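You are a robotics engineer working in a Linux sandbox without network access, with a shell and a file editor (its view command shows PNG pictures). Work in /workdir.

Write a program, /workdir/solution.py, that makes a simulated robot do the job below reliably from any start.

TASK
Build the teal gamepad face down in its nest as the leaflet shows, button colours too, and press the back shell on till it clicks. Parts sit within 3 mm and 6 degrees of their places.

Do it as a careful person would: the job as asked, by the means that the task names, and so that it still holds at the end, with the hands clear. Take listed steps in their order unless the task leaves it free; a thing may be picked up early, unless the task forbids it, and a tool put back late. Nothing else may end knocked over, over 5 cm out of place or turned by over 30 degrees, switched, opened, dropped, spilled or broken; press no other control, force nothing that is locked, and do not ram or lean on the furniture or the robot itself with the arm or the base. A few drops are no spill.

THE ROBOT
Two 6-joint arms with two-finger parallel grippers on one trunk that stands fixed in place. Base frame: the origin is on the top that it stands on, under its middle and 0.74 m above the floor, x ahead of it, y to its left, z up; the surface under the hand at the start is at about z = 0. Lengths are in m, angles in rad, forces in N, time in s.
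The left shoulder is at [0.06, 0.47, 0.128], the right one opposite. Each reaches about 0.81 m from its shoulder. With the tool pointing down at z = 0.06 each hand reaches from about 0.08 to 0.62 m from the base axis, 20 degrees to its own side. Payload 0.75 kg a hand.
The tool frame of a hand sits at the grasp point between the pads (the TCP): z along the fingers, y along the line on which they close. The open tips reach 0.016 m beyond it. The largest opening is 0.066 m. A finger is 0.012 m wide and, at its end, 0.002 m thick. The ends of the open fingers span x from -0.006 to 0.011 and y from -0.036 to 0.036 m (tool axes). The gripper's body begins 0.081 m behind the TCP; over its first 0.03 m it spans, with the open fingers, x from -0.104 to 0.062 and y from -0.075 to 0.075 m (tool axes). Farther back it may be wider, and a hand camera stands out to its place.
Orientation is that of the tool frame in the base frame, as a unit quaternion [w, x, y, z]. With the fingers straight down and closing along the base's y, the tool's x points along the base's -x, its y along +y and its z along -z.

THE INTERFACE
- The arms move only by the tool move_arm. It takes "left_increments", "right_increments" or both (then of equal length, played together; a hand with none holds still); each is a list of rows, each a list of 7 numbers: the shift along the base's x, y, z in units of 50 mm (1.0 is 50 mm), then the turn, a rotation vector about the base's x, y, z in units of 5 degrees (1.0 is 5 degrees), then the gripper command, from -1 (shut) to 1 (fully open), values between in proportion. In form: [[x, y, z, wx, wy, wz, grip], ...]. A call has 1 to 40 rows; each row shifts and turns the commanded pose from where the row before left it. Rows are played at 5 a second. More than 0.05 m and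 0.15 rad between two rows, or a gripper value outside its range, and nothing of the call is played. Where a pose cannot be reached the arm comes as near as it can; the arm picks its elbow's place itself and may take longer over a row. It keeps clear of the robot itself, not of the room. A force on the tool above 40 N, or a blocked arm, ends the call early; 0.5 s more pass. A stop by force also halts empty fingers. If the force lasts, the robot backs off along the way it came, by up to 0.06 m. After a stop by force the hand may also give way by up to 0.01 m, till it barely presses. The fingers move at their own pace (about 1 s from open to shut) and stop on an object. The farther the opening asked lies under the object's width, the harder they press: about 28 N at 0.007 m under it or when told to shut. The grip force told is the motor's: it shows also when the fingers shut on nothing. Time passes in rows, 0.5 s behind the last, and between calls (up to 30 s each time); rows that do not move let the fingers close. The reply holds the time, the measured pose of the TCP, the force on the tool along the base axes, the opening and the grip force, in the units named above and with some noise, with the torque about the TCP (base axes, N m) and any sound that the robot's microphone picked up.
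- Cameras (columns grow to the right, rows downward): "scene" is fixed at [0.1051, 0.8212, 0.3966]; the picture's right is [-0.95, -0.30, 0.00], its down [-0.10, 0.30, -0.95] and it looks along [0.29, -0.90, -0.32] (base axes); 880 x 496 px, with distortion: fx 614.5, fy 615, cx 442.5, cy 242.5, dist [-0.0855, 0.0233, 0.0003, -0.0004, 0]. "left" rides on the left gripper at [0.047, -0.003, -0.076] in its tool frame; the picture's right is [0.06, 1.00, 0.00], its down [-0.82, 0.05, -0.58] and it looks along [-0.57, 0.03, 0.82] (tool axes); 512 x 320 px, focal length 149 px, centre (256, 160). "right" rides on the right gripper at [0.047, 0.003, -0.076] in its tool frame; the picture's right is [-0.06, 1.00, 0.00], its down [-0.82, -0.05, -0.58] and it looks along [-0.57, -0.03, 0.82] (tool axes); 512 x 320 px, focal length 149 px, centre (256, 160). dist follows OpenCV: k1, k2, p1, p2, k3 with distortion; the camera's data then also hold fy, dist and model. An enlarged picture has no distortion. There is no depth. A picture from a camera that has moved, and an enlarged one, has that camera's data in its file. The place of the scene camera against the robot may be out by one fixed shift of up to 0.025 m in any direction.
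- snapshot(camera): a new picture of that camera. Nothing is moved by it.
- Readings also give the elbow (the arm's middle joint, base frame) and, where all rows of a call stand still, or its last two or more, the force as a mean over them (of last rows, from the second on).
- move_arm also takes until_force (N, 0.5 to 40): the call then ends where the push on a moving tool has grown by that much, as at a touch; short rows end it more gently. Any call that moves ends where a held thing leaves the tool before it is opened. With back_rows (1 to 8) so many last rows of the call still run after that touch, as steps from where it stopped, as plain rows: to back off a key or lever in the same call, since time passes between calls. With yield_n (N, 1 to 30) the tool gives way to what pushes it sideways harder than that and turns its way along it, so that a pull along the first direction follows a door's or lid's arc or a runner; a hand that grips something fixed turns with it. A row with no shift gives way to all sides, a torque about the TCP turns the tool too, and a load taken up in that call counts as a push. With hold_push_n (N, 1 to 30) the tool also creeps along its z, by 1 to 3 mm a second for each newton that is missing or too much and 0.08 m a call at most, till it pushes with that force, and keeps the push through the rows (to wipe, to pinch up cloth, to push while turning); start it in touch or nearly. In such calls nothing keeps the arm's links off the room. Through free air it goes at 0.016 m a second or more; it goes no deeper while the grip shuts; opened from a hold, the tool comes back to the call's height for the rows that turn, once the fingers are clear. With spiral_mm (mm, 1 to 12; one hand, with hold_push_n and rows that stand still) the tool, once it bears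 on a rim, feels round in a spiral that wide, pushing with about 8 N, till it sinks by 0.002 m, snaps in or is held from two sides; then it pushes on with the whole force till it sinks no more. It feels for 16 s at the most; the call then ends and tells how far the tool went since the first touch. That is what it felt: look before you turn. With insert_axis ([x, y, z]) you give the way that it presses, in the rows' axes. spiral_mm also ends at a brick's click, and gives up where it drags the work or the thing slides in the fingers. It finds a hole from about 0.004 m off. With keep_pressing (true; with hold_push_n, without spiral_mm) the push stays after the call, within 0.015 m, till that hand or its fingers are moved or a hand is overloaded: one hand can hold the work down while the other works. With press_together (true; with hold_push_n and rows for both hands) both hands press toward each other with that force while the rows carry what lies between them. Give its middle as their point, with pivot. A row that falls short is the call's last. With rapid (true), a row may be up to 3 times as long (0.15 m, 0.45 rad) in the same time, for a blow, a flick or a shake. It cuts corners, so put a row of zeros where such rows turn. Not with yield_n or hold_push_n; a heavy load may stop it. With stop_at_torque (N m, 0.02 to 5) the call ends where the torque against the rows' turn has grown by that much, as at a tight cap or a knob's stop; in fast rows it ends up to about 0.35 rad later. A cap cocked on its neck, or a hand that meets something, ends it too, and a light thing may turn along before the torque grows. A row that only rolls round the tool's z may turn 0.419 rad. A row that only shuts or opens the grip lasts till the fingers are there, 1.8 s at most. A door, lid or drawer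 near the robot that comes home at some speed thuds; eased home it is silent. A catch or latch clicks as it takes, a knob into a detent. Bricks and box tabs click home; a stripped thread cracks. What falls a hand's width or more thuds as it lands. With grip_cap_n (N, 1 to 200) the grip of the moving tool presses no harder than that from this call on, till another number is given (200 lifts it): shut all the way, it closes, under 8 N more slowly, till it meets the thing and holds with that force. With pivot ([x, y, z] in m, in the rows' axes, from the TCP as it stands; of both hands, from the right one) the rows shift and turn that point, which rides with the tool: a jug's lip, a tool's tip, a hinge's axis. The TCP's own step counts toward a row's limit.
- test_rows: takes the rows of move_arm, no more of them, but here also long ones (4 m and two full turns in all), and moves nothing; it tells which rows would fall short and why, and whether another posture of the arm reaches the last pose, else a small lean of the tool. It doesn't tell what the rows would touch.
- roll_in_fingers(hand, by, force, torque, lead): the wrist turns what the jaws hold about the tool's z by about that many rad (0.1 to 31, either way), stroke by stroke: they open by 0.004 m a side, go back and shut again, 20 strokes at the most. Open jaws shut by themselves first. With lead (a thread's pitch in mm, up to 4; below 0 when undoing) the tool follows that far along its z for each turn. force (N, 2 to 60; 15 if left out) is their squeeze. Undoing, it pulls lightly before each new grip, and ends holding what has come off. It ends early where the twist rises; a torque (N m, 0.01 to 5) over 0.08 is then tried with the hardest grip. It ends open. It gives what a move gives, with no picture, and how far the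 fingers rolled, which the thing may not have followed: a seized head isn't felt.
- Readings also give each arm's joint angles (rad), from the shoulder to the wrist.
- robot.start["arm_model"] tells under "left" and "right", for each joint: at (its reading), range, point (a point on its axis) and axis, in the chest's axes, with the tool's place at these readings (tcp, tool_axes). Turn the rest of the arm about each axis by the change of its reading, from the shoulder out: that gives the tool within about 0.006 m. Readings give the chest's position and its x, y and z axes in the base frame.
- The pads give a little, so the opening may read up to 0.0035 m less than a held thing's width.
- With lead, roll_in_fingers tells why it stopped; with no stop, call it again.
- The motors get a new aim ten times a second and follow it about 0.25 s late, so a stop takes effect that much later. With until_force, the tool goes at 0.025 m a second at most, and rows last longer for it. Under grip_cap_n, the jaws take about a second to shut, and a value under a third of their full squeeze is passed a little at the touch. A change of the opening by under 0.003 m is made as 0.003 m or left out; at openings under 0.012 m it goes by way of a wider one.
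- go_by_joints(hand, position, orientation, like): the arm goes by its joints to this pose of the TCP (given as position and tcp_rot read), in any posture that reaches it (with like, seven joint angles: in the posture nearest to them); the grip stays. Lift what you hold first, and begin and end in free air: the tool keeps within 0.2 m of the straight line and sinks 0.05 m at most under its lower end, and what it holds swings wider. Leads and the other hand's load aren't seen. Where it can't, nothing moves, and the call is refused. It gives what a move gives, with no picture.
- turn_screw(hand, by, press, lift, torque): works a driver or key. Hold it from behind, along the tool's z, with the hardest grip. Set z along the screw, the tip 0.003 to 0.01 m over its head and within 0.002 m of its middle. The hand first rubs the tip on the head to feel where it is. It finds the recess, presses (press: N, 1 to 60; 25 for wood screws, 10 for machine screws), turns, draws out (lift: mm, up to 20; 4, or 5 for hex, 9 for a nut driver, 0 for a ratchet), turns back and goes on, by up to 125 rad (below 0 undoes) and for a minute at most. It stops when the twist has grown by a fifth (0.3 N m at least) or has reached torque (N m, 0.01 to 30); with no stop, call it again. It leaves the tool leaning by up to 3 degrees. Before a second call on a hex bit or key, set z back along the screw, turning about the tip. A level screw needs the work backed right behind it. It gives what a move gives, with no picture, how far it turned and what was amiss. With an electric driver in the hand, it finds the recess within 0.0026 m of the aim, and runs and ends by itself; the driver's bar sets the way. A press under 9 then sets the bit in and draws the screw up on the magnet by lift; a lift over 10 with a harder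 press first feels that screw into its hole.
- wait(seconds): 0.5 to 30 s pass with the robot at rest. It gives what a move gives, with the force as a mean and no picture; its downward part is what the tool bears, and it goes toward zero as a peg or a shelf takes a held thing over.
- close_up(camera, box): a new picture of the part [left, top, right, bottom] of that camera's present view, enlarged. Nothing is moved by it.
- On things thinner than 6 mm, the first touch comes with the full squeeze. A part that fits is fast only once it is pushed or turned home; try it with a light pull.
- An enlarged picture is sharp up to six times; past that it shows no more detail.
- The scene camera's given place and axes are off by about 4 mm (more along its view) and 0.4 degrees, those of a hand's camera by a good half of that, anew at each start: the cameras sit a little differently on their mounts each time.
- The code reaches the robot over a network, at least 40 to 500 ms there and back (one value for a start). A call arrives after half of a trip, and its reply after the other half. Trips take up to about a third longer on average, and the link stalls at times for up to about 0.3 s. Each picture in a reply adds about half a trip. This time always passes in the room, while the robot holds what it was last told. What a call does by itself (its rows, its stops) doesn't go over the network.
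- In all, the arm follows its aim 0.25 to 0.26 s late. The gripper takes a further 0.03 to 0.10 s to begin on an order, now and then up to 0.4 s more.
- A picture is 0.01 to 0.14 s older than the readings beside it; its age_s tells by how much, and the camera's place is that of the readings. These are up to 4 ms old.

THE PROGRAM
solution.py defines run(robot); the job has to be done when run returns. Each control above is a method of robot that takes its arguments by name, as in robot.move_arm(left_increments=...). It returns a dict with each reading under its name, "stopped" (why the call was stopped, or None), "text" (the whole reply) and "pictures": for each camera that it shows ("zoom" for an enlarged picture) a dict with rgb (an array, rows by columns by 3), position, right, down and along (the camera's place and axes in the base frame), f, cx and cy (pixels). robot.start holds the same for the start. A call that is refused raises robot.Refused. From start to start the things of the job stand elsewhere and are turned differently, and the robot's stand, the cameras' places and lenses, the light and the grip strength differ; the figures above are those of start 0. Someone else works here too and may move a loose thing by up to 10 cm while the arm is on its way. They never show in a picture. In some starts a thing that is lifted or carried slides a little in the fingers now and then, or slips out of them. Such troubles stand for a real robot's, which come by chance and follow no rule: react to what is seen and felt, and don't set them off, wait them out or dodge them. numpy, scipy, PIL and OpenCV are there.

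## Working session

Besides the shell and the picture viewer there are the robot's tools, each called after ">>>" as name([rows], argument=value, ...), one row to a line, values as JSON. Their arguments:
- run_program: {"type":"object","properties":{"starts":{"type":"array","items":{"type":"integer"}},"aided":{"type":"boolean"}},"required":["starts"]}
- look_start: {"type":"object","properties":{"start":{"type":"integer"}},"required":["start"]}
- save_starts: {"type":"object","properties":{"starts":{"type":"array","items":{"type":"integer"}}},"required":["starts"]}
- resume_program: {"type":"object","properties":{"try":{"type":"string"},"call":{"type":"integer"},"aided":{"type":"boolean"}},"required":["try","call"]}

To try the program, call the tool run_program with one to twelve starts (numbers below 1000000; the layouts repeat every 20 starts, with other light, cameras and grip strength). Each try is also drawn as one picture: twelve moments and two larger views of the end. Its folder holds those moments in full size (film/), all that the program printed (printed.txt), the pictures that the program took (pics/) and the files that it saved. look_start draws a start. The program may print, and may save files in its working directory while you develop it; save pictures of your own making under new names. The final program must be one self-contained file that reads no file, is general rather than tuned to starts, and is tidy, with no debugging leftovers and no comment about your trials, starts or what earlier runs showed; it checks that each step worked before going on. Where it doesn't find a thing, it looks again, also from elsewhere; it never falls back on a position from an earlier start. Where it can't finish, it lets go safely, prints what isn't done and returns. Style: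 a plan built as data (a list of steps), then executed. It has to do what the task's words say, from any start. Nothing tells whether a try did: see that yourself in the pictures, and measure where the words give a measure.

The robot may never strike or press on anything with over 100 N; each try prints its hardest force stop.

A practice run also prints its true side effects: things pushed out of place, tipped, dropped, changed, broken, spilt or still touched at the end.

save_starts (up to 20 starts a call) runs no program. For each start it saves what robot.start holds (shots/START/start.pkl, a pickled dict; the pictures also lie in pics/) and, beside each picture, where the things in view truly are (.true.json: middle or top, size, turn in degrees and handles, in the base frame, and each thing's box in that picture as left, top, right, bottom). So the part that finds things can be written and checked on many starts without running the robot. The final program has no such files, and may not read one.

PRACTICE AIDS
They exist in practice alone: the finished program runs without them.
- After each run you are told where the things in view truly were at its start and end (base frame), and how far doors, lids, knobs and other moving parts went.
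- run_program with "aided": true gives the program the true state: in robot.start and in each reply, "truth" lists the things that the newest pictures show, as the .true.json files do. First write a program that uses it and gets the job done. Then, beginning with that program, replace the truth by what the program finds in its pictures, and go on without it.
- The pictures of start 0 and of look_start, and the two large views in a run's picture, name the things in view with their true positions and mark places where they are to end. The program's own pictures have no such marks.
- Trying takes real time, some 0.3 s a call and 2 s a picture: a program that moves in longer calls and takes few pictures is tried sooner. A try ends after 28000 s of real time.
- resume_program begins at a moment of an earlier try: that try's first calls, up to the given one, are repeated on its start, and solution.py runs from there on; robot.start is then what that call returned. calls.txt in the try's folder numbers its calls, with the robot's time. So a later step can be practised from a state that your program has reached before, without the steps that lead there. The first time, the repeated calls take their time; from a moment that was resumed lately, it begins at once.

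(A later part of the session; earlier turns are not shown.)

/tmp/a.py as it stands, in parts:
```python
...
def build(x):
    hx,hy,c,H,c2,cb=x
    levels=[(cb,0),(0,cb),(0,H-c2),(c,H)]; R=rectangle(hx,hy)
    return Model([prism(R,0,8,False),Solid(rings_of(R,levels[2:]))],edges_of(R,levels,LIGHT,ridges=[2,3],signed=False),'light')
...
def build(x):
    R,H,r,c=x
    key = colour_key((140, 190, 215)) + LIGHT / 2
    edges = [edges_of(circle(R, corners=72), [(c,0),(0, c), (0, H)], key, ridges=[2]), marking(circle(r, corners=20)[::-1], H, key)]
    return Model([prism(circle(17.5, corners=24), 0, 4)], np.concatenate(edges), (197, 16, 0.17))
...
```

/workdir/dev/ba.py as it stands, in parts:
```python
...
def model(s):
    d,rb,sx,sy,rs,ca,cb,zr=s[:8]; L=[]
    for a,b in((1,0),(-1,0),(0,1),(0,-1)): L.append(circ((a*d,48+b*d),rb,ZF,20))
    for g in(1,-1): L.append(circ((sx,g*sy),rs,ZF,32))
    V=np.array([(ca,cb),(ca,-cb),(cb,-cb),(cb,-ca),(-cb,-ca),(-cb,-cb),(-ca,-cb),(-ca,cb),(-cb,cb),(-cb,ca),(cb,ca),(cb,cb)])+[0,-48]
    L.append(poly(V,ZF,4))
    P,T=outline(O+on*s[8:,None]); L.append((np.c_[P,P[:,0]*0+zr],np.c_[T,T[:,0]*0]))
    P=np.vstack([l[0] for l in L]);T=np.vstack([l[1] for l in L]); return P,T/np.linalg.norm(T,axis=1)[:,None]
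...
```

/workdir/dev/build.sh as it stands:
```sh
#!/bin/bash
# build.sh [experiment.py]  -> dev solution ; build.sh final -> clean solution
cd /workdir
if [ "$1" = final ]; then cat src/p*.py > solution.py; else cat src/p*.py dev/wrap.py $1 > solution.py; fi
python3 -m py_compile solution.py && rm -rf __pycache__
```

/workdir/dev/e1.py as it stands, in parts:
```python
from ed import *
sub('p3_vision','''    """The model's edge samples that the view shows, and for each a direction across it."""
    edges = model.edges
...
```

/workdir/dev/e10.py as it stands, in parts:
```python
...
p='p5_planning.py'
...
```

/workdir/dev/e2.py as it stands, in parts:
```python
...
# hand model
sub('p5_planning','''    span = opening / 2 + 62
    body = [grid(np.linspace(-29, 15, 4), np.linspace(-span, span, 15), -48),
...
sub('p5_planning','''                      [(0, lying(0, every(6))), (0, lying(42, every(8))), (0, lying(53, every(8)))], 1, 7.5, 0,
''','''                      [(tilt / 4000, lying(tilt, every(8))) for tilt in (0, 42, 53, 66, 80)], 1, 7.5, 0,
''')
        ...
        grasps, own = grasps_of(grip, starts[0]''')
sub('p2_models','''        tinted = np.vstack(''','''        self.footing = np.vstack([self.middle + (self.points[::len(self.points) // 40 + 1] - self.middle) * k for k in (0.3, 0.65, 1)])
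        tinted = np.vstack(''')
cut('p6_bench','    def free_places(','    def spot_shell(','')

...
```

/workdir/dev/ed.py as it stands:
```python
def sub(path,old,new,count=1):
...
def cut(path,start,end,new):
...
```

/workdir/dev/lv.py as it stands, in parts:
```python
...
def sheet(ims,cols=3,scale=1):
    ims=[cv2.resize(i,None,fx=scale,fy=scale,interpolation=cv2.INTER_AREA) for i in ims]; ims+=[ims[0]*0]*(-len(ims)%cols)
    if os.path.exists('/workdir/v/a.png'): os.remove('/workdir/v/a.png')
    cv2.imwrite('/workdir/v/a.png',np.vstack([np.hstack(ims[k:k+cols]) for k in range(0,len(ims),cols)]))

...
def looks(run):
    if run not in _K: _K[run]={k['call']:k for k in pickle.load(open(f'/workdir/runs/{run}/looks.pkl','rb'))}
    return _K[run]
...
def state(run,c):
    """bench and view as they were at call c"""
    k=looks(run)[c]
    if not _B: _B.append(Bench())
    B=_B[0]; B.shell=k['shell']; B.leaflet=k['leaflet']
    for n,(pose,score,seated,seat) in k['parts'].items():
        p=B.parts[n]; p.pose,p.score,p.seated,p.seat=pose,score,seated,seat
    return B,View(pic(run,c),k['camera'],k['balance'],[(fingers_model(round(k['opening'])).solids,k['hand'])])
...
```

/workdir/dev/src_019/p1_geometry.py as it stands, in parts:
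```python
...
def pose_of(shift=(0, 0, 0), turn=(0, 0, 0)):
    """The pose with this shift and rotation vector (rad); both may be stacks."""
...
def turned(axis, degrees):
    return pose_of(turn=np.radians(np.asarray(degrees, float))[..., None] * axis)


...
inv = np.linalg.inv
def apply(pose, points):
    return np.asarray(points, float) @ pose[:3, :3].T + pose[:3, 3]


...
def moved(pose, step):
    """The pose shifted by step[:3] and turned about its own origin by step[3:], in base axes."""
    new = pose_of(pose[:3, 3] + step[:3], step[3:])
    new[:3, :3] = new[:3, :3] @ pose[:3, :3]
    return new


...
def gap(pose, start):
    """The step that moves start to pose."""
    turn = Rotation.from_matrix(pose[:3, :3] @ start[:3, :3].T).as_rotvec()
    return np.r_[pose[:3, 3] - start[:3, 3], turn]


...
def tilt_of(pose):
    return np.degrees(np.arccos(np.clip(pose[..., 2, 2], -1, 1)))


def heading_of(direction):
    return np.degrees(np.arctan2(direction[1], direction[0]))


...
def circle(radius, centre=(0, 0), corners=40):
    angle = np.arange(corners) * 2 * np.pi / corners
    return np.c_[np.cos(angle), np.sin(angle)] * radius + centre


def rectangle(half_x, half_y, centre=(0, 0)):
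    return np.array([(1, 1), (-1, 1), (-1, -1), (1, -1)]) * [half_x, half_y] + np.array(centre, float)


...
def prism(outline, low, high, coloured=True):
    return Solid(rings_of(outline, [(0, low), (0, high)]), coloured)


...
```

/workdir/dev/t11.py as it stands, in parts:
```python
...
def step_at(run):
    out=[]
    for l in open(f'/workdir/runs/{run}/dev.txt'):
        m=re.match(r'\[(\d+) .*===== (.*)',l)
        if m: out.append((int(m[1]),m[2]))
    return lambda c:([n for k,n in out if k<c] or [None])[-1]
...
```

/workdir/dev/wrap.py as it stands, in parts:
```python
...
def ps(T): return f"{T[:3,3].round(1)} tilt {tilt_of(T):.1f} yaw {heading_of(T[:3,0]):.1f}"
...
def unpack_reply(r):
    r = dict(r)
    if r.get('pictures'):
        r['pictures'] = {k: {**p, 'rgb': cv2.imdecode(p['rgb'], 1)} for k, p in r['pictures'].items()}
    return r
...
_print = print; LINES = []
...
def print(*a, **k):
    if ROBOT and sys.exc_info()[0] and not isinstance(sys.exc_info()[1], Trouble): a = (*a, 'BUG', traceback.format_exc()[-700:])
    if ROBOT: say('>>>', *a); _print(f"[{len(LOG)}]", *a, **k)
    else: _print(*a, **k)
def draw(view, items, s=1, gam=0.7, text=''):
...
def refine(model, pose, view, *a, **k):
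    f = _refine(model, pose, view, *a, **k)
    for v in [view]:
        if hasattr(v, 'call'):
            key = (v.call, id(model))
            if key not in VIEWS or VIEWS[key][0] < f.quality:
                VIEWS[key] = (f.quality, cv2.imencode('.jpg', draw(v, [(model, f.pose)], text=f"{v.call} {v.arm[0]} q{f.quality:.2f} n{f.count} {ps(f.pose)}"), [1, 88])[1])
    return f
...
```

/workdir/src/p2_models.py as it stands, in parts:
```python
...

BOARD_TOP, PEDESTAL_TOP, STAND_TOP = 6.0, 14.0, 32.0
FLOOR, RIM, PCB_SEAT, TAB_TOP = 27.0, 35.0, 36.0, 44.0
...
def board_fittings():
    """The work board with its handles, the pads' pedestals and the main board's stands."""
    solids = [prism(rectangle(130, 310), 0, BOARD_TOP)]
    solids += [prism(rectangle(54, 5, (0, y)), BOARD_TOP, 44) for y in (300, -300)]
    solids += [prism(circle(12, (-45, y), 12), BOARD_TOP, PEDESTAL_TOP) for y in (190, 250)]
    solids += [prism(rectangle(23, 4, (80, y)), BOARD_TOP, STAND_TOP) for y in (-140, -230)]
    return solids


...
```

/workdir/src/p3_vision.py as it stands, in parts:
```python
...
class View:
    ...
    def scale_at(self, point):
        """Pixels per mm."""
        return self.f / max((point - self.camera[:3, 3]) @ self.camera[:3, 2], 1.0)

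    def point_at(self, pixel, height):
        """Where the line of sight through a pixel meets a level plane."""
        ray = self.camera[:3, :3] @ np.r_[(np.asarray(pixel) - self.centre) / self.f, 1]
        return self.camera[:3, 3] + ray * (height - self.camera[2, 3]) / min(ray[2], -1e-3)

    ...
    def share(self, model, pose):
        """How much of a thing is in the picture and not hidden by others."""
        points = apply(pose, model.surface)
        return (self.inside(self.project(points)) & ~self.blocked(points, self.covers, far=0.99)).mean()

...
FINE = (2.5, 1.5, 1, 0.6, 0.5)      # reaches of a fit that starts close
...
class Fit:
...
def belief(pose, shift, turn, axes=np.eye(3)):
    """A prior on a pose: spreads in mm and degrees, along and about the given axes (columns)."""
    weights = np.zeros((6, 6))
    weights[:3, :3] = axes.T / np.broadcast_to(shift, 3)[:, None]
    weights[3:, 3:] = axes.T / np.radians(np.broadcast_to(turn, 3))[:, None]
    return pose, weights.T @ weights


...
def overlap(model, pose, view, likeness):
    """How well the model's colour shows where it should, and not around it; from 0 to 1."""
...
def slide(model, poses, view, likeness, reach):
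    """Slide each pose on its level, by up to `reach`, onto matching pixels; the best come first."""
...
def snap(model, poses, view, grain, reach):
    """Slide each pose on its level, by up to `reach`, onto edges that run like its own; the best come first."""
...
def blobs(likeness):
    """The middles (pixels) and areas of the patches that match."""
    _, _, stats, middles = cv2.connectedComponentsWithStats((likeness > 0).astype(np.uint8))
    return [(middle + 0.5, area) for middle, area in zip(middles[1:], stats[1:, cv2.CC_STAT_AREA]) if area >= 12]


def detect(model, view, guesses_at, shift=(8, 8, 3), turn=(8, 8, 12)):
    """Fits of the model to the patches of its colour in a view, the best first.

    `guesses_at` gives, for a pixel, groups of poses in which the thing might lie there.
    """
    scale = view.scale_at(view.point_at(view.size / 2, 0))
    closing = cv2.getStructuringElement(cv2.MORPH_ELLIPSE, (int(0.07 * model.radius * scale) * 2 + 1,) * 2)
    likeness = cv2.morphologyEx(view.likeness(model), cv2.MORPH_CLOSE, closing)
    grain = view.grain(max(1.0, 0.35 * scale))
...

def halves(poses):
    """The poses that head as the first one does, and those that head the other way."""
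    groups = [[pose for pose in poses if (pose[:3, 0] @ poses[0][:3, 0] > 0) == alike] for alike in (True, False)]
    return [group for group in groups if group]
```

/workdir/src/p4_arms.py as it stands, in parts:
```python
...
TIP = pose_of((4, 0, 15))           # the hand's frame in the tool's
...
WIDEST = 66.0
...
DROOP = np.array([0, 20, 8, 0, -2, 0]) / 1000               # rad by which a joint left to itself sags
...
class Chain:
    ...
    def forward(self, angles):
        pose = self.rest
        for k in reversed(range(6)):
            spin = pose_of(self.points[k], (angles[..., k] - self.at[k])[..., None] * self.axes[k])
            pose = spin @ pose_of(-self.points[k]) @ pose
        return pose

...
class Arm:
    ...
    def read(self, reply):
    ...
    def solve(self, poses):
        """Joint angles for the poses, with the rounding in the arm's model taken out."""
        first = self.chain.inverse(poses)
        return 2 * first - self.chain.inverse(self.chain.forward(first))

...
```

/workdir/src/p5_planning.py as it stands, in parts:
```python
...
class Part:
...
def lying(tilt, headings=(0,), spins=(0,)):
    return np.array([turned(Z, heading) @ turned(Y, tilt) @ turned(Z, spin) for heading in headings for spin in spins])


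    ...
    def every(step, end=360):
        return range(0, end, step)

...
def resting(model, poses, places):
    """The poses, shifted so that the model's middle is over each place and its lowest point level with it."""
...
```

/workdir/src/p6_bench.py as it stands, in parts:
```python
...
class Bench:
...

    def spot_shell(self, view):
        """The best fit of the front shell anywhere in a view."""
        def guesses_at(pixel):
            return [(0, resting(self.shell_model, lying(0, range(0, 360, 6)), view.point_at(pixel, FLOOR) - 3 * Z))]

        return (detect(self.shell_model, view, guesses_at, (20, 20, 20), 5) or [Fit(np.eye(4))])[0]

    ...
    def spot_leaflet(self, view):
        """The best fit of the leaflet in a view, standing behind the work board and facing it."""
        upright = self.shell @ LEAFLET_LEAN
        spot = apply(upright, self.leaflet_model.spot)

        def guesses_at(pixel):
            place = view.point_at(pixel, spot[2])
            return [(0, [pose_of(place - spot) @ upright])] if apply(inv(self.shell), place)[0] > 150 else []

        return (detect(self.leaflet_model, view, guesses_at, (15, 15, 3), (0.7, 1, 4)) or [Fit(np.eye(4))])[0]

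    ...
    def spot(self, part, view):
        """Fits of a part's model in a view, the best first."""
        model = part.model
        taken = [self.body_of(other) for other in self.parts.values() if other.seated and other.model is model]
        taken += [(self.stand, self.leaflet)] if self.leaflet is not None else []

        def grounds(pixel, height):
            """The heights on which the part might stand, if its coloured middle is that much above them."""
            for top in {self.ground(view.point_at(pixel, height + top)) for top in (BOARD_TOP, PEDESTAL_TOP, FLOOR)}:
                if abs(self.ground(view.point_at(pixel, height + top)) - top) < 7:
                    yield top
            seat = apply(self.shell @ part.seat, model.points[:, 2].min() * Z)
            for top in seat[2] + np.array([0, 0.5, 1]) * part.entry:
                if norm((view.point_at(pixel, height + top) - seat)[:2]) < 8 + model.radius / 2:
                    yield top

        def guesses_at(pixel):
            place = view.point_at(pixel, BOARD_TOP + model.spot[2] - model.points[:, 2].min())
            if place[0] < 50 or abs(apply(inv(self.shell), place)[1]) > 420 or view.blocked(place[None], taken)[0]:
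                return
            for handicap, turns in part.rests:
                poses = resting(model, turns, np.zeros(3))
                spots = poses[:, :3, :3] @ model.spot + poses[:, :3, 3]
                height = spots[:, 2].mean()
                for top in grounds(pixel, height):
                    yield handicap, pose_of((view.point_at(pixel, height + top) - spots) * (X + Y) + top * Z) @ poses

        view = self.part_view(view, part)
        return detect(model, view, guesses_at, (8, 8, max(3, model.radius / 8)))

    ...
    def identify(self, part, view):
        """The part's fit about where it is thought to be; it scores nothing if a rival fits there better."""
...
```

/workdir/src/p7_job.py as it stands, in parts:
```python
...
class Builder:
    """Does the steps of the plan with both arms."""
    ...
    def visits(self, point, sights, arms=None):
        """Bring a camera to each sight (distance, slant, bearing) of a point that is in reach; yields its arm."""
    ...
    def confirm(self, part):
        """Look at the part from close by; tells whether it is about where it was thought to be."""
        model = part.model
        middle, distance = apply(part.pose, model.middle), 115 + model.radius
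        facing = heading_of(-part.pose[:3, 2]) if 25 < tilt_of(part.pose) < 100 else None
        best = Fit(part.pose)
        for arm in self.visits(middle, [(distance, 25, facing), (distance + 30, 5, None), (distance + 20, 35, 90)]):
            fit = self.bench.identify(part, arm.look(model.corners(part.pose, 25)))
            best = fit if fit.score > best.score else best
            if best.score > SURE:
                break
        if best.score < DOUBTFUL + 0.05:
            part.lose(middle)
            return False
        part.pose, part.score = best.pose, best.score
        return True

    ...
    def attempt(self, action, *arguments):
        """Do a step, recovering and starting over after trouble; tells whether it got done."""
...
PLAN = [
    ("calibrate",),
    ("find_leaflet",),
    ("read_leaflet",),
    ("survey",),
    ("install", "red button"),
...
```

View /workdir/v/a.png

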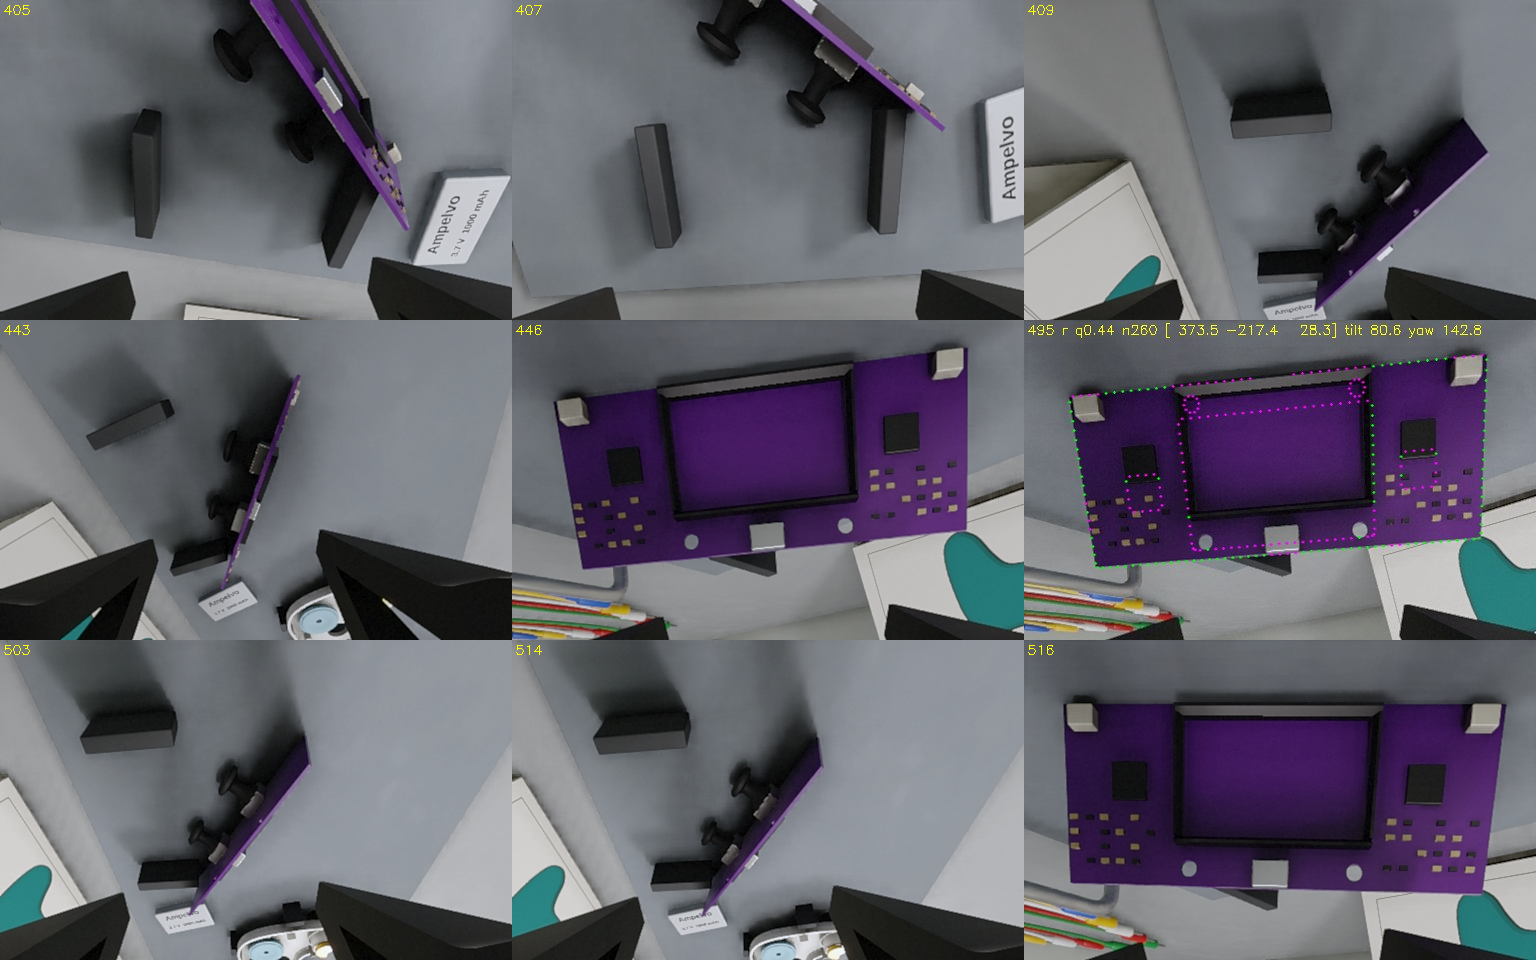

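```bash
cd /workdir/dev; rm -rf src_021; cp -r ../src src_021; cat ed.py replay.py; python3 - <<'E'
from ed import *
cut('p3_vision','def detect(','def halves(','''def leaning(model, pose, degrees):
    """The pose tipped about the middle of the model's colour, in eight directions."""
    spot = pose_of(model.spot)
    return [moved(pose @ spot, np.r_[0, 0, 0, turn, 0]) @ inv(spot) for turn in circle(np.radians(degrees), corners=8)]


def detect(model, view, guesses_at, shift, turn, lean=0):
    """Fits of the model to the patches of its colour in a view, the best first.

    `guesses_at` gives, for a pixel, groups of poses in which the thing might lie there. Where
    none fits well, the thing may stand on an edge and `lean` by about so many degrees.
    """
    scale = view.scale_at(view.point_at(view.size / 2, 0))
    closing = cv2.getStructuringElement(cv2.MORPH_ELLIPSE, (int(0.07 * model.radius * scale) * 2 + 1,) * 2)
    likeness = cv2.morphologyEx(view.likeness(model), cv2.MORPH_CLOSE, closing)
    grain = view.grain(max(1.0, 0.35 * scale))
    by_colour = 0.15 if model.colour == "dark" else 0.5      # shadows and gloss blur the shape of a dark thing
    coarse = [reach for reach in (6, 4, *FINE) if reach < model.radius / 4]

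    def judged(pose, reaches, handicap):
        fit = refine(model, pose, view, reaches, belief(pose, shift, turn))
        strayed = max(0, abs(gap(fit.pose, pose)[2]) / shift[2] - 1.5)
        fit.score = (1 - by_colour) * fit.quality + by_colour * overlap(model, fit.pose, view, likeness)
        fit.score -= handicap + 0.05 * strayed
        fit.score *= min(1, view.share(model, fit.pose) + 0.05 + model.radius / 200)
        return fit

    fits = []
    for pixel, area in blobs(likeness):
        if not 0.05 < area / view.scale_at(view.point_at(pixel, 15)) ** 2 / model.area < 4:
            continue
        tried = []
        for handicap, poses in guesses_at(pixel):
            for group in halves(slide(model, poses, view, likeness, 0.6 * model.radius)):
                for reach in (0.25, 0.1):
                    group = slide(model, group[:max(3, len(group) // 2)], view, likeness, reach * model.radius)
                tried.append(judged(group[0], coarse, handicap))
                for pose in snap(model, group[:3], view, grain, min(9, 0.6 * model.radius))[:1]:
                    tried.append(judged(pose, FINE if model.radius > 40 else FINE[2:], handicap))
        best = best_of(tried)
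        if lean and best.score > 0.45 and best.quality < 0.8:
            best = best_of([best] + [judged(pose, coarse[-4:], 0.05) for pose in leaning(model, best.pose, lean)])
        fits += [best] * (best.score > 0)
    return sorted(fits, key=lambda fit: -fit.score)


def best_of(fits):
    return max(fits, key=lambda fit: fit.score, default=Fit(np.eye(4)))


''')
sub('p6_bench',"return detect(model, view, guesses_at, (8, 8, max(3, model.radius / 8)))","return detect(model, view, guesses_at, (8, 8, max(3, model.radius / 8)), (8, 8, 12), min(20, 330 / model.radius))")
sub('p6_bench',"return (detect(self.shell_model, view, guesses_at, (20, 20, 20), 5) or [Fit(np.eye(4))])[0]","return best_of(detect(self.shell_model, view, guesses_at, (20, 20, 20), 5))")
sub('p6_bench',"return (detect(self.leaflet_model, view, guesses_at, (15, 15, 3), (0.7, 1, 4)) or [Fit(np.eye(4))])[0]","return best_of(detect(self.leaflet_model, view, guesses_at, (15, 15, 3), (0.7, 1, 4)))")
sub('p5_planning',"[(tilt / 4000, lying(tilt, every(8))) for tilt in (0, 42, 53, 66, 80)]","[(abs(tilt) / 4000, lying(tilt, every(8))) for tilt in (0, 43, 55, -66, -80)]")
E
cat > t13.py <<'E'
"""identify on confirm views: t13.py RUN:call ..."""
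from lv import *
from replay import _print
from t11 import step_at
import time
ims=[]
for a in sys.argv[1:]:
    run,cs=a.split(':'); run=run if '_' in run else [d for d in sorted(os.listdir('/workdir/runs')) if d.endswith('start'+run)][-1]
    at=step_at(run)
    for c in map(int,cs.split(',')):
        B,v=state(run,c); p=B.parts[at(c)]; t=time.process_time()
        f=B.identify(p,v)
        _print(run,c,looks(run)[c]['who'],p.name,f"s{f.score:.2f} q{f.quality:.2f} n{f.count}",ps(f.pose),'z-axis',f.pose[:3,2].round(2),'x',f.pose[:3,0].round(2),f"{time.process_time()-t:.1f}s")
        ims.append(draw(v,[(p.model,f.pose)],text=f'{run} {c}'))
sheet(ims[:12],4,0.75)
E
./build.sh; python3 t13.py 42:351,353,355,358 50:349,352,356 17:357,359,362 11:405,443,446,503,514 019_start27:582,584,716,718,728,734
```

```text
def sub(path,old,new,count=1):
    path='/workdir/src/'+path+('' if path.endswith('.py') else '.py'); s=open(path).read(); assert old in s,(path,old); open(path,'w').write(s.replace(old,new,count))
def cut(path,start,end,new):
    path='/workdir/src/'+path+('' if path.endswith('.py') else '.py'); s=open(path).read(); i=s.index(start); j=s.index(end,i+1) if end else len(s); open(path,'w').write(s[:i]+new+s[j:])
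"""replay.py RUN [experiment.py]: run the present sources against a logged try"""
import glob,pickle,sys,os
run_dir=os.path.abspath(sys.argv[1]) if __name__=='__main__' else None
for _f in sorted(glob.glob('/workdir/src/p*.py'))+['/workdir/dev/wrap.py']+([os.path.abspath(a) for a in sys.argv[2:]] if __name__=='__main__' else []): exec(compile(open(_f).read(),_f,'exec'))
class Replay:
    class Refused(Exception): pass
    def __init__(s,d):
        L=pickle.load(open(d+'/log.pkl','rb')); s.start=unpack_reply(L['start']); s.log=L['log']; s.i=0
    def __getattr__(s,name):
        def call(**k):
            if s.i>=len(s.log) or s.log[s.i][0]!=name: raise SystemExit(f'replay diverges at {s.i+1}: {name}')
            s.i+=1; return unpack_reply(s.log[s.i-1][2])
        return call
if __name__=='__main__':
    SAVE=False; rp='/tmp/rp/'+os.path.basename(run_dir); os.makedirs(rp,exist_ok=True); os.chdir(rp); os.system('rm -rf dbg'); run(Replay(run_dir))Traceback (most recent call last):
  File "/workdir/dev/t13.py", line 12, in <module>
    f=B.identify(p,v)
  File "/workdir/src/p6_bench.py", line 138, in identify
    fit = best_near(part, apply(part.pose, model.middle), 15 + model.radius)
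  File "/workdir/src/p6_bench.py", line 134, in best_near
    fits = [fit for fit in self.spot(candidate, view) if norm(apply(fit.pose, candidate.model.middle) - place) < reach]
                           ~~~~~~~~~^^^^^^^^^^^^^^^^^
  File "/workdir/src/p6_bench.py", line 125, in spot
    return detect(model, view, guesses_at, (8, 8, max(3, model.radius / 8)), (8, 8, 12), min(20, 330 / model.radius))
  File "/workdir/src/p3_vision.py", line 333, in detect
    fits += [best] * (best.score > 0)
            ~~~~~~~^~~~~~~~~~~~~~~~~~
TypeError: can't multiply sequence by non-int of type 'numpy.bool'
```

```bash
cd /workdir/dev; python3 - <<'E'
from ed import *
sub('p3_vision',"""        fits += [best] * (best.score > 0)
    return sorted(fits, key=lambda fit: -fit.score)""","""        fits.append(best)
    return sorted((fit for fit in fits if fit.count), key=lambda fit: -fit.score)""")
E
./build.sh; python3 t13.py 42:351,353,355,358 50:349,352,356 17:357,359,362 11:405,443,446,503,514 019_start27:582,584,716,718,728,734
```

```text
021_start42 351 confirm right motor s0.72 q0.64 n219 [ 157.6 -147.5    3.8] tilt 25.9 yaw 84.4 z-axis [-0.44 -0.03  0.9 ] x [0.1  0.99 0.08] 1.5s
021_start42 353 confirm right motor s0.82 q0.82 n214 [ 159.2 -147.7    5.3] tilt 30.0 yaw 81.9 z-axis [-0.5   0.02  0.87] x [0.14 0.99 0.06] 1.9s
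021_start42 355 confirm right motor s0.59 q0.38 n210 [ 151.5 -146.8    1. ] tilt 0.0 yaw 103.4 z-axis [-0. -0.  1.] x [-0.23  0.97  0.  ] 1.5s
021_start42 358 approach right motor s0.85 q0.87 n225 [ 158.5 -148.1    5.4] tilt 29.0 yaw 81.8 z-axis [-0.49  0.    0.87] x [0.14 0.99 0.08] 1.4s
021_start50 349 confirm left motor s0.81 q0.78 n175 [216.5 -74.9   4.8] tilt 25.9 yaw 100.0 z-axis [-0.43  0.05  0.9 ] x [-0.17  0.98 -0.14] 1.4s
021_start50 352 approach left motor s0.79 q0.72 n224 [216.2 -74.9   5.6] tilt 23.7 yaw 99.9 z-axis [-0.4  -0.01  0.92] x [-0.17  0.98 -0.06] 1.5s
021_start50 356 confirm left motor s0.87 q0.90 n216 [216.1 -75.1   4.8] tilt 23.4 yaw 99.5 z-axis [-0.4  -0.02  0.92] x [-0.16  0.99 -0.05] 1.8s
021_start17 357 confirm left motor s0.75 q0.75 n222 [ 485.6 -296.     2.8] tilt 21.8 yaw -136.7 z-axis [0.37 0.01 0.93] x [-0.7  -0.66  0.29] 1.5s
021_start17 359 confirm left motor s0.76 q0.65 n199 [ 494.  -296.9   -0.4] tilt 0.0 yaw -137.9 z-axis [0. 0. 1.] x [-0.74 -0.67  0.  ] 1.7s
021_start17 362 approach left motor s0.57 q0.35 n217 [ 512.  -309.4   11.2] tilt 83.5 yaw -121.0 z-axis [-0.85  0.51  0.11] x [-0.51 -0.86 -0.03] 1.5s
021_start11 405 confirm main board s0.35 q0.32 n114 [ 376.5 -208.6   29.6] tilt 84.7 yaw 164.6 z-axis [ 0.8  -0.59  0.09] x [-0.1   0.03  1.  ] 0.9s
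021_start11 443 confirm main board s0.75 q0.76 n157 [ 373.4 -217.7   29.8] tilt 79.8 yaw -39.0 z-axis [-0.8   0.58  0.18] x [ 0.14 -0.11  0.98] 1.8s
021_start11 446 approach main board s0.67 q0.76 n118 [ 372.1 -216.1   28.7] tilt 99.4 yaw -37.0 z-axis [ 0.8  -0.58 -0.16] x [ 0.13 -0.1   0.99] 1.1s
021_start11 503 confirm main board s0.58 q0.56 n140 [ 371.6 -212.8   25.3] tilt 74.5 yaw -46.5 z-axis [-0.78  0.57  0.27] x [ 0.19 -0.2   0.96] 1.8s
021_start11 514 confirm main board s0.59 q0.60 n140 [ 371.6 -212.6   24.8] tilt 74.8 yaw -46.9 z-axis [-0.78  0.57  0.26] x [ 0.18 -0.19  0.96] 1.8s
019_start27 582 confirm main board s0.59 q0.67 n106 [ 393.9 -104.7   32.3] tilt 80.0 yaw -33.0 z-axis [-0.98  0.03  0.17] x [ 0.17 -0.11  0.98] 2.7s
019_start27 584 confirm main board s0.40 q0.24 n178 [ 395.  -101.6   38.7] tilt 68.3 yaw 0.9 z-axis [-0.93 -0.07  0.37] x [0.37 0.01 0.93] 1.5s
019_start27 716 confirm main board s0.58 q0.77 n117 [419.7 -97.5  25.4] tilt 44.9 yaw 0.3 z-axis [0.7  0.05 0.71] x [ 0.71  0.   -0.71] 1.8s
019_start27 718 confirm main board s0.61 q0.78 n120 [ 412.4 -100.3   29.3] tilt 49.6 yaw -0.3 z-axis [0.76 0.06 0.65] x [ 0.65 -0.   -0.76] 1.8s
019_start27 728 confirm main board s0.64 q0.67 n121 [ 396.8 -103.3   37. ] tilt 85.4 yaw -33.3 z-axis [-1.   -0.04  0.08] x [ 0.08 -0.05  1.  ] 2.1s
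019_start27 734 confirm main board s0.50 q0.49 n149 [ 412.1 -106.4   24.8] tilt 59.5 yaw -20.9 z-axis [0.86 0.   0.51] x [ 0.5  -0.19 -0.85] 1.5s
```

View /workdir/v/a.png

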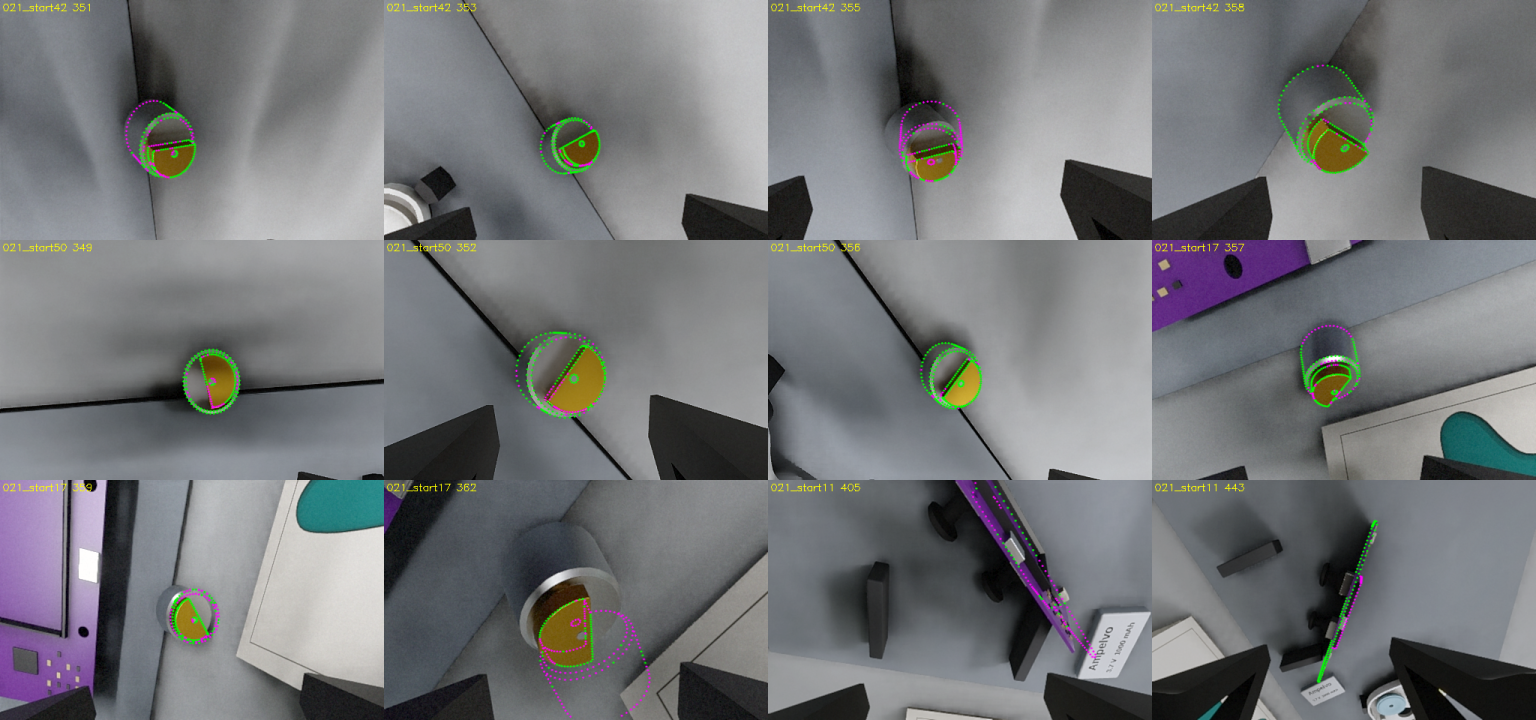

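```bash
cd /workdir/dev; python3 - <<'E'
from ed import *
sub('p2_models','BOARD_TOP, PEDESTAL_TOP, STAND_TOP = 6.0, 14.0, 32.0','BOARD_HALF = np.array([130.0, 310.0])\nBOARD_TOP, PEDESTAL_TOP, STAND_TOP = 6.0, 14.0, 32.0')
sub('p2_models','prism(rectangle(130, 310), 0, BOARD_TOP)','prism(rectangle(*BOARD_HALF), 0, BOARD_TOP)')
sub('p6_bench','''    def spot_shell(self''','''    def slopes(self, point, radius):
        """How a thing of this size may be tipped there: not at all, or outward over the work board's edge."""
        yield np.eye(4)
        local = apply(inv(self.shell), point)[:2]
        beyond = abs(local) - BOARD_HALF
        if abs(beyond.max()) < radius + 3:
            outward = self.shell[:3, beyond.argmax()] * np.sign(local[beyond.argmax()])
            yield turned(np.cross(Z, outward), min(26, 390 / radius))

    def spot_shell(self''')
sub('p6_bench','''            for handicap, turns in part.rests:
                poses = resting(model, turns, np.zeros(3))
                spots = poses[:, :3, :3] @ model.spot + poses[:, :3, 3]
                height = spots[:, 2].mean()
                for top in grounds(pixel, height):''','''            for (handicap, turns), slope in product(part.rests, self.slopes(place, model.radius)):
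                poses = resting(model, slope @ turns, np.zeros(3))
                spots = poses[:, :3, :3] @ model.spot + poses[:, :3, 3]
                height = spots[:, 2].mean()
                for top in [0] if tilt_of(slope) else grounds(pixel, height):''')
E
./build.sh; python3 t13.py 42:351,353,355,358 50:349,352,356 17:357,359,362 11:499,501,510,512 019_start21:122,124 019_start22:308,310,319
```

```text
021_start42 351 confirm right motor s0.83 q0.74 n220 [ 158.5 -148.7    5.4] tilt 29.2 yaw 81.2 z-axis [-0.49  0.    0.87] x [0.15 0.98 0.08] 2.7s
021_start42 353 confirm right motor s0.88 q0.84 n214 [ 159.2 -147.7    5.5] tilt 30.0 yaw 81.8 z-axis [-0.5   0.02  0.87] x [0.14 0.99 0.06] 3.3s
021_start42 355 confirm right motor s0.83 q0.77 n217 [ 158.8 -148.8    5.4] tilt 29.2 yaw 81.6 z-axis [-0.49  0.    0.87] x [0.15 0.99 0.08] 2.6s
021_start42 358 approach right motor s0.90 q0.88 n225 [ 158.6 -148.2    5.5] tilt 29.1 yaw 81.6 z-axis [-0.49  0.    0.87] x [0.15 0.99 0.08] 2.5s
021_start50 349 confirm left motor s0.84 q0.76 n175 [216.4 -74.9   4.6] tilt 25.3 yaw 100.2 z-axis [-0.42  0.05  0.9 ] x [-0.18  0.97 -0.14] 2.6s
021_start50 352 approach left motor s0.86 q0.74 n222 [216.2 -74.8   5.5] tilt 23.7 yaw 98.7 z-axis [-0.4  -0.01  0.92] x [-0.15  0.99 -0.05] 2.6s
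021_start50 356 confirm left motor s0.92 q0.90 n216 [216.1 -75.    4.8] tilt 23.4 yaw 99.4 z-axis [-0.4  -0.02  0.92] x [-0.16  0.99 -0.05] 3.0s
021_start17 357 confirm left motor s0.83 q0.83 n220 [ 484.1 -295.2    4.7] tilt 24.3 yaw -133.6 z-axis [ 0.41 -0.01  0.91] x [-0.66 -0.69  0.29] 2.9s
021_start17 359 confirm left motor s0.83 q0.71 n232 [ 485.3 -296.4    5.1] tilt 25.1 yaw -132.7 z-axis [0.42 0.   0.91] x [-0.65 -0.7   0.3 ] 3.5s
021_start17 362 approach left motor s0.79 q0.75 n217 [ 484.6 -295.7    5.1] tilt 24.0 yaw -134.1 z-axis [0.41 0.   0.91] x [-0.66 -0.69  0.3 ] 3.0s
021_start11 499 confirm main board s0.63 q0.73 n128 [ 376.4 -219.7   29. ] tilt 88.2 yaw 146.4 z-axis [ 0.81 -0.59  0.03] x [-0.03  0.02  1.  ] 1.1s
021_start11 501 confirm main board s0.61 q0.70 n129 [ 376.3 -219.9   29.1] tilt 88.7 yaw 142.0 z-axis [ 0.81 -0.59  0.02] x [-0.02  0.01  1.  ] 1.1s
021_start11 510 confirm main board s0.63 q0.72 n130 [ 376.5 -220.    29.3] tilt 88.7 yaw 114.7 z-axis [ 0.81 -0.59  0.02] x [-0.01  0.02  1.  ] 1.0s
021_start11 512 confirm main board s0.13 q0.23 n97 [ 449.1 -199.1   29.9] tilt 81.1 yaw -100.2 z-axis [0.1  0.98 0.15] x [-0.03 -0.15  0.99] 0.9s
019_start21 122 confirm red button s0.60 q0.45 n80 [368.9  -0.3  31.4] tilt 94.4 yaw 36.3 z-axis [-0.84 -0.54 -0.08] x [ 0.06  0.05 -1.  ] 2.0s
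019_start21 124 confirm red button s0.75 q0.80 n93 [367.1  -5.2  26.5] tilt 37.1 yaw 2.4 z-axis [-0.6  0.   0.8] x [0.8  0.03 0.6 ] 2.3s
019_start22 308 confirm right motor s0.79 q0.65 n222 [ 156.8 -148.5    5.2] tilt 27.9 yaw 80.2 z-axis [-0.47  0.    0.88] x [0.17 0.98 0.09] 2.8s
019_start22 310 confirm right motor s0.86 q0.81 n212 [ 156.8 -147.8    4.8] tilt 27.7 yaw 81.5 z-axis [-0.46  0.02  0.89] x [0.15 0.99 0.06] 3.5s
019_start22 319 confirm right motor s0.90 q0.88 n218 [ 157.4 -148.     5. ] tilt 27.8 yaw 81.1 z-axis [-0.47  0.01  0.88] x [0.15 0.99 0.07] 2.8s
```

View /workdir/v/a.png

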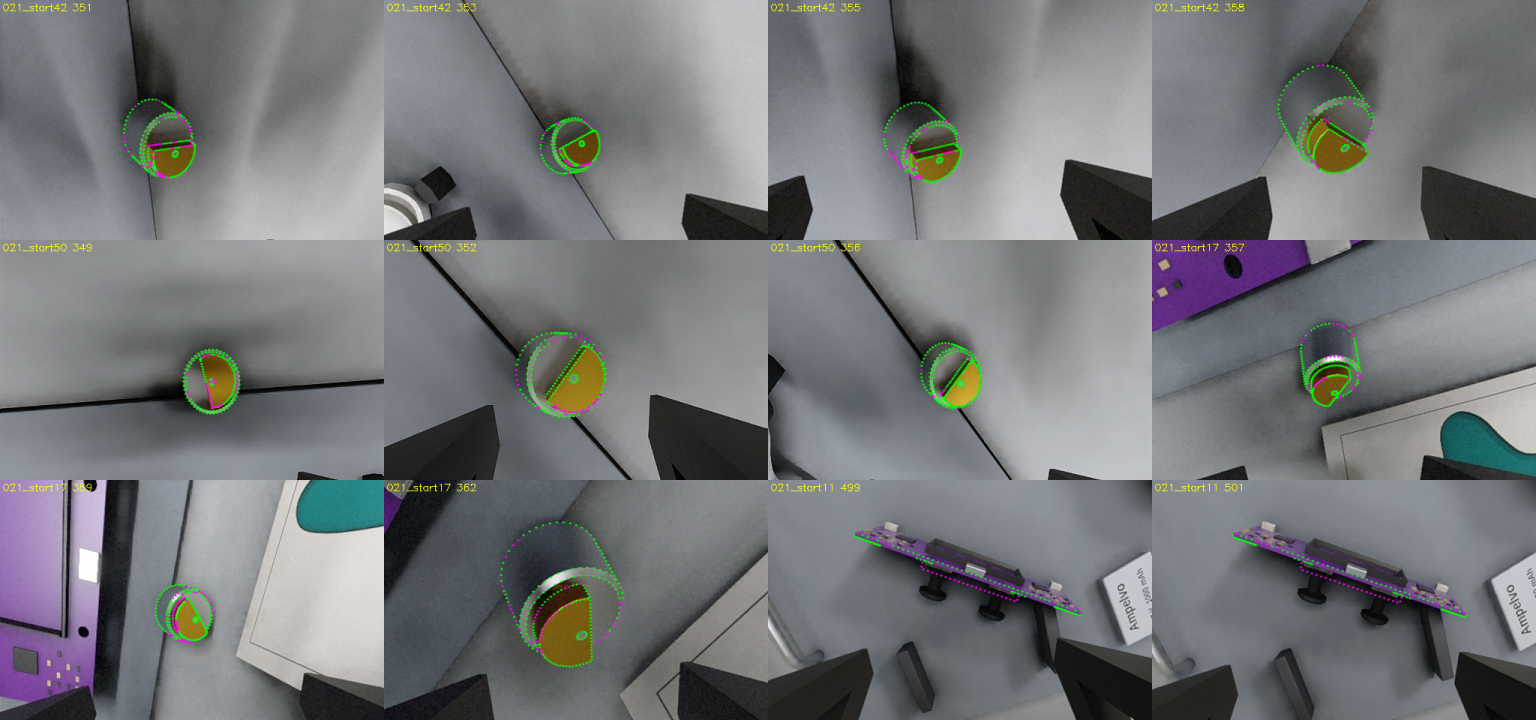

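```bash
cd /workdir/dev; ls; grep -l "resume\|def experiment" *.py; sed -n '400,404p' ../runs/021_start11/calls.txt | cut -c1-200
```

```text
a1.py
a2.py
a3.py
a4.py
an1.py
an2.py
an3.py
ba.pkl
ba.py
base0.py
build.sh
dv.py
dvm.py
e1.py
e10.py
e2.py
e3.py
e4.py
e5.py
e6.py
e7.py
e8.py
e9.py
ed.py
exp_hand.py
ins.py
j1.py
j10.py
j2.py
j3.py
j4.py
j5.py
j6.py
j7.py
j8.py
j9.py
kin.py
lv.py
old_p6.py
pf.py
q.py
q1.py
rect.py
replay.py
show.py
src_015
src_018
src_019
src_021
t1.py
t10.py
t11.py
t12.py
t13.py
t2.py
t3.py
t4.py
t5.py
t6.py
t7.py
t8.py
t9.py
wrap.py
x1.py
x2.py
x3.py
x4.py
x5.py
exp_hand.py
x1.py
x2.py
x3.py
x4.py
x5.py
400 727.7 s move_arm
401 729.7 s move_arm
402 729.9 s close_up
403 730.4 s close_up
404 733.0 s move_arm
```

```bash
cd /workdir/dev; python3 - <<'E'
from ed import *
sub('p7_job','''        facing = heading_of(-part.pose[:3, 2]) if 25 < tilt_of(part.pose) < 100 else None
        best = Fit(part.pose)
        for arm in self.visits(middle, [(distance, 25, facing), (distance + 30, 5, None), (distance + 20, 35, 90)]):
''','''        facing = heading_of(-part.pose[:3, 2]) if 25 < tilt_of(part.pose) < 100 else None
        slant = 55 if tilt_of(part.pose) > 60 and model.radius > 20 else 25     # a flat part is not to be seen edge-on
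        best = Fit(part.pose)
        for arm in self.visits(middle, [(distance, slant, facing), (distance + 30, 5, None), (distance + 20, 35, 90)]):
''')
E
cat > res.sh <<'E'
#!/bin/bash
# res.sh RUN CALL 'first step name' [n steps] : build a solution that resumes a logged try
cat > /tmp/x_res.py <<P

def experiment(robot):
    RUN, CALL, FIRST, N = "$1", $2, "$3", ${4:-99}
    L = pickle.load(open(f'/workdir/runs/{RUN}/log.pkl', 'rb')); K = pickle.load(open(f'/workdir/runs/{RUN}/looks.pkl', 'rb'))
    robot.start = unpack_reply(L['start']); b = Builder(robot); B = b.bench
    for arm in b.arms:
        tool = arm.chain.forward(arm.aim) @ inv(TIP)
        for name, kw, reply in L['log'][:CALL]:
            rows = kw.get(f'{arm.side}_increments', [])
            for r in rows: tool = moved(tool, np.r_[np.array(r[:3])*50, np.radians(np.array(r[3:6])*5)]); arm.grip = (r[6]+1)/2*WIDEST
            if name == 'move_arm':
                arm.read(reply)
                if rows and reply['stopped']: tool = arm.chain.forward(arm.angles-DROOP) @ inv(TIP)
        arm.aim = arm.solve(tool @ TIP); arm.clicked = False
        k = [k for k in K if k['arm'] == arm.side and k['call'] <= CALL][-1]
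        arm.offsets, arm.mount, arm.balance = k['offsets'], k['mount'], k['balance']
    k = [k for k in K if k['call'] <= CALL][-1]; B.shell, B.leaflet = k['shell'], k['leaflet']
    first = [i for i, s in enumerate(PLAN) if s[-1] == FIRST][0]
    for n, (pose, score, seated, seat) in k['parts'].items():
        p = B.parts[n]; p.pose, p.score, p.seat, p.last_place = pose, score, seat, B.shell[:3, 3]
        p.seated = n in [s[-1] for s in PLAN[:first]]
    for step in PLAN[first:first+N]:
        if not b.attempt(*step): print('Not done', step); break
    b.attempt('stand_clear')
P
/workdir/dev/build.sh /tmp/x_res.py
E
chmod +x res.sh; ./res.sh 021_start11 403 'main board' 2
```

```text
(no output)
```

>>> resume_program(try="021_start11", call=403)

```text
start 11: the program ran to its end; ended at 1330 s after 334 calls; force stops 0; side effects: none; picture: runs/022_start11/film.png
truly, at the start (base frame, m): red pad button middle [0.495, -0.146, 0.007], turned 149.0 degrees; yellow pad button middle [0.339, -0.215, 0.013], turned 143.0 degrees; blue pad button middle [0.396, -0.061, 0.013], turned -23.0 degrees; green pad button middle [0.375, -0.178, 0.013], turned 26.0 degrees; direction cross middle [0.374, 0.319, 0.008], turned 79.0 degrees; contact pad middle [0.305, 0.14, 0.016], turned -90.0 degrees; contact pad middle [0.305, 0.2, 0.016], turned -90.0 degrees; main board middle [0.43, -0.235, 0.022], turned -90.0 degrees; flat battery middle [0.428, -0.129, 0.011], turned -167.0 degrees; upright rumble motor middle [0.489, -0.082, 0.014], turned 111.0 degrees; upright rumble motor middle [0.237, -0.194, 0.017], turned -76.0 degrees; teal back shell middle [0.416, 0.145, 0.015], turned -90.0 degrees; front shell middle [0.328, -0.05, 0.032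], turned -90.0 degrees; grey work board middle [0.35, -0.05, 0.022], turned -90.0 degrees; teal gamepad leaflet middle [0.615, -0.05, 0.133], turned -90.0 degrees; blue jack plug middle [0.438, -0.476, 0.006], turned -90.0 degrees
truly, at the end (base frame, m): yellow pad button middle [0.342, -0.216, 0.013], turned -22.0 degrees; blue pad button middle [0.36, -0.212, 0.013], turned 129.0 degrees; green pad button middle [0.357, -0.195, 0.014], turned -118.0 degrees; direction cross middle [0.403, -0.126, 0.023], turned 145.0 degrees; contact pad middle [0.412, -0.141, 0.029], turned 9.0 degrees; contact pad middle [0.347, -0.204, 0.025], turned 44.0 degrees; main board middle [0.431, -0.236, 0.022], turned -90.0 degrees; flat battery middle [0.428, -0.129, 0.011], turned -167.0 degrees; upright rumble motor middle [0.382, -0.249, 0.023], turned 65.0 degrees; upright rumble motor middle [0.444, -0.142, 0.037], turned 83.0 degrees; teal back shell middle [0.417, 0.145, 0.015], turned -90.0 degrees; yellow cloth middle [0.299, 0.502, 0.023], its own corners [[0.297, 0.508, 0.001], [0.269, 0.407, 0.001], [0.282, 0.477, 0.06], [0.32, 0.62, 0.001]], 22% lying open; blue patch lead middle [0.304, -0.578, 0.002]; yellow patch lead middle [0.329, -0.578, 0.002]; front shell middle [0.395, -0.179, 0.023], turned 56.0 degrees; white patch lead middle [0.354, -0.578, 0.002]
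[40] Trouble: the front shell is not where it was.
[81] Trouble: the front shell is not where it was.
[122] Trouble: the front shell is not where it was.
[163] Trouble: the front shell is not where it was.
[203] Trouble: the front shell is not where it was.
[241] Trouble: the front shell is not where it was.
[281] Trouble: the front shell is not where it was.
[320] Trouble: the front shell is not where it was.
[320] Not done ('install', 'main board')
[334] sim 1330 real 636 cpu 66
```

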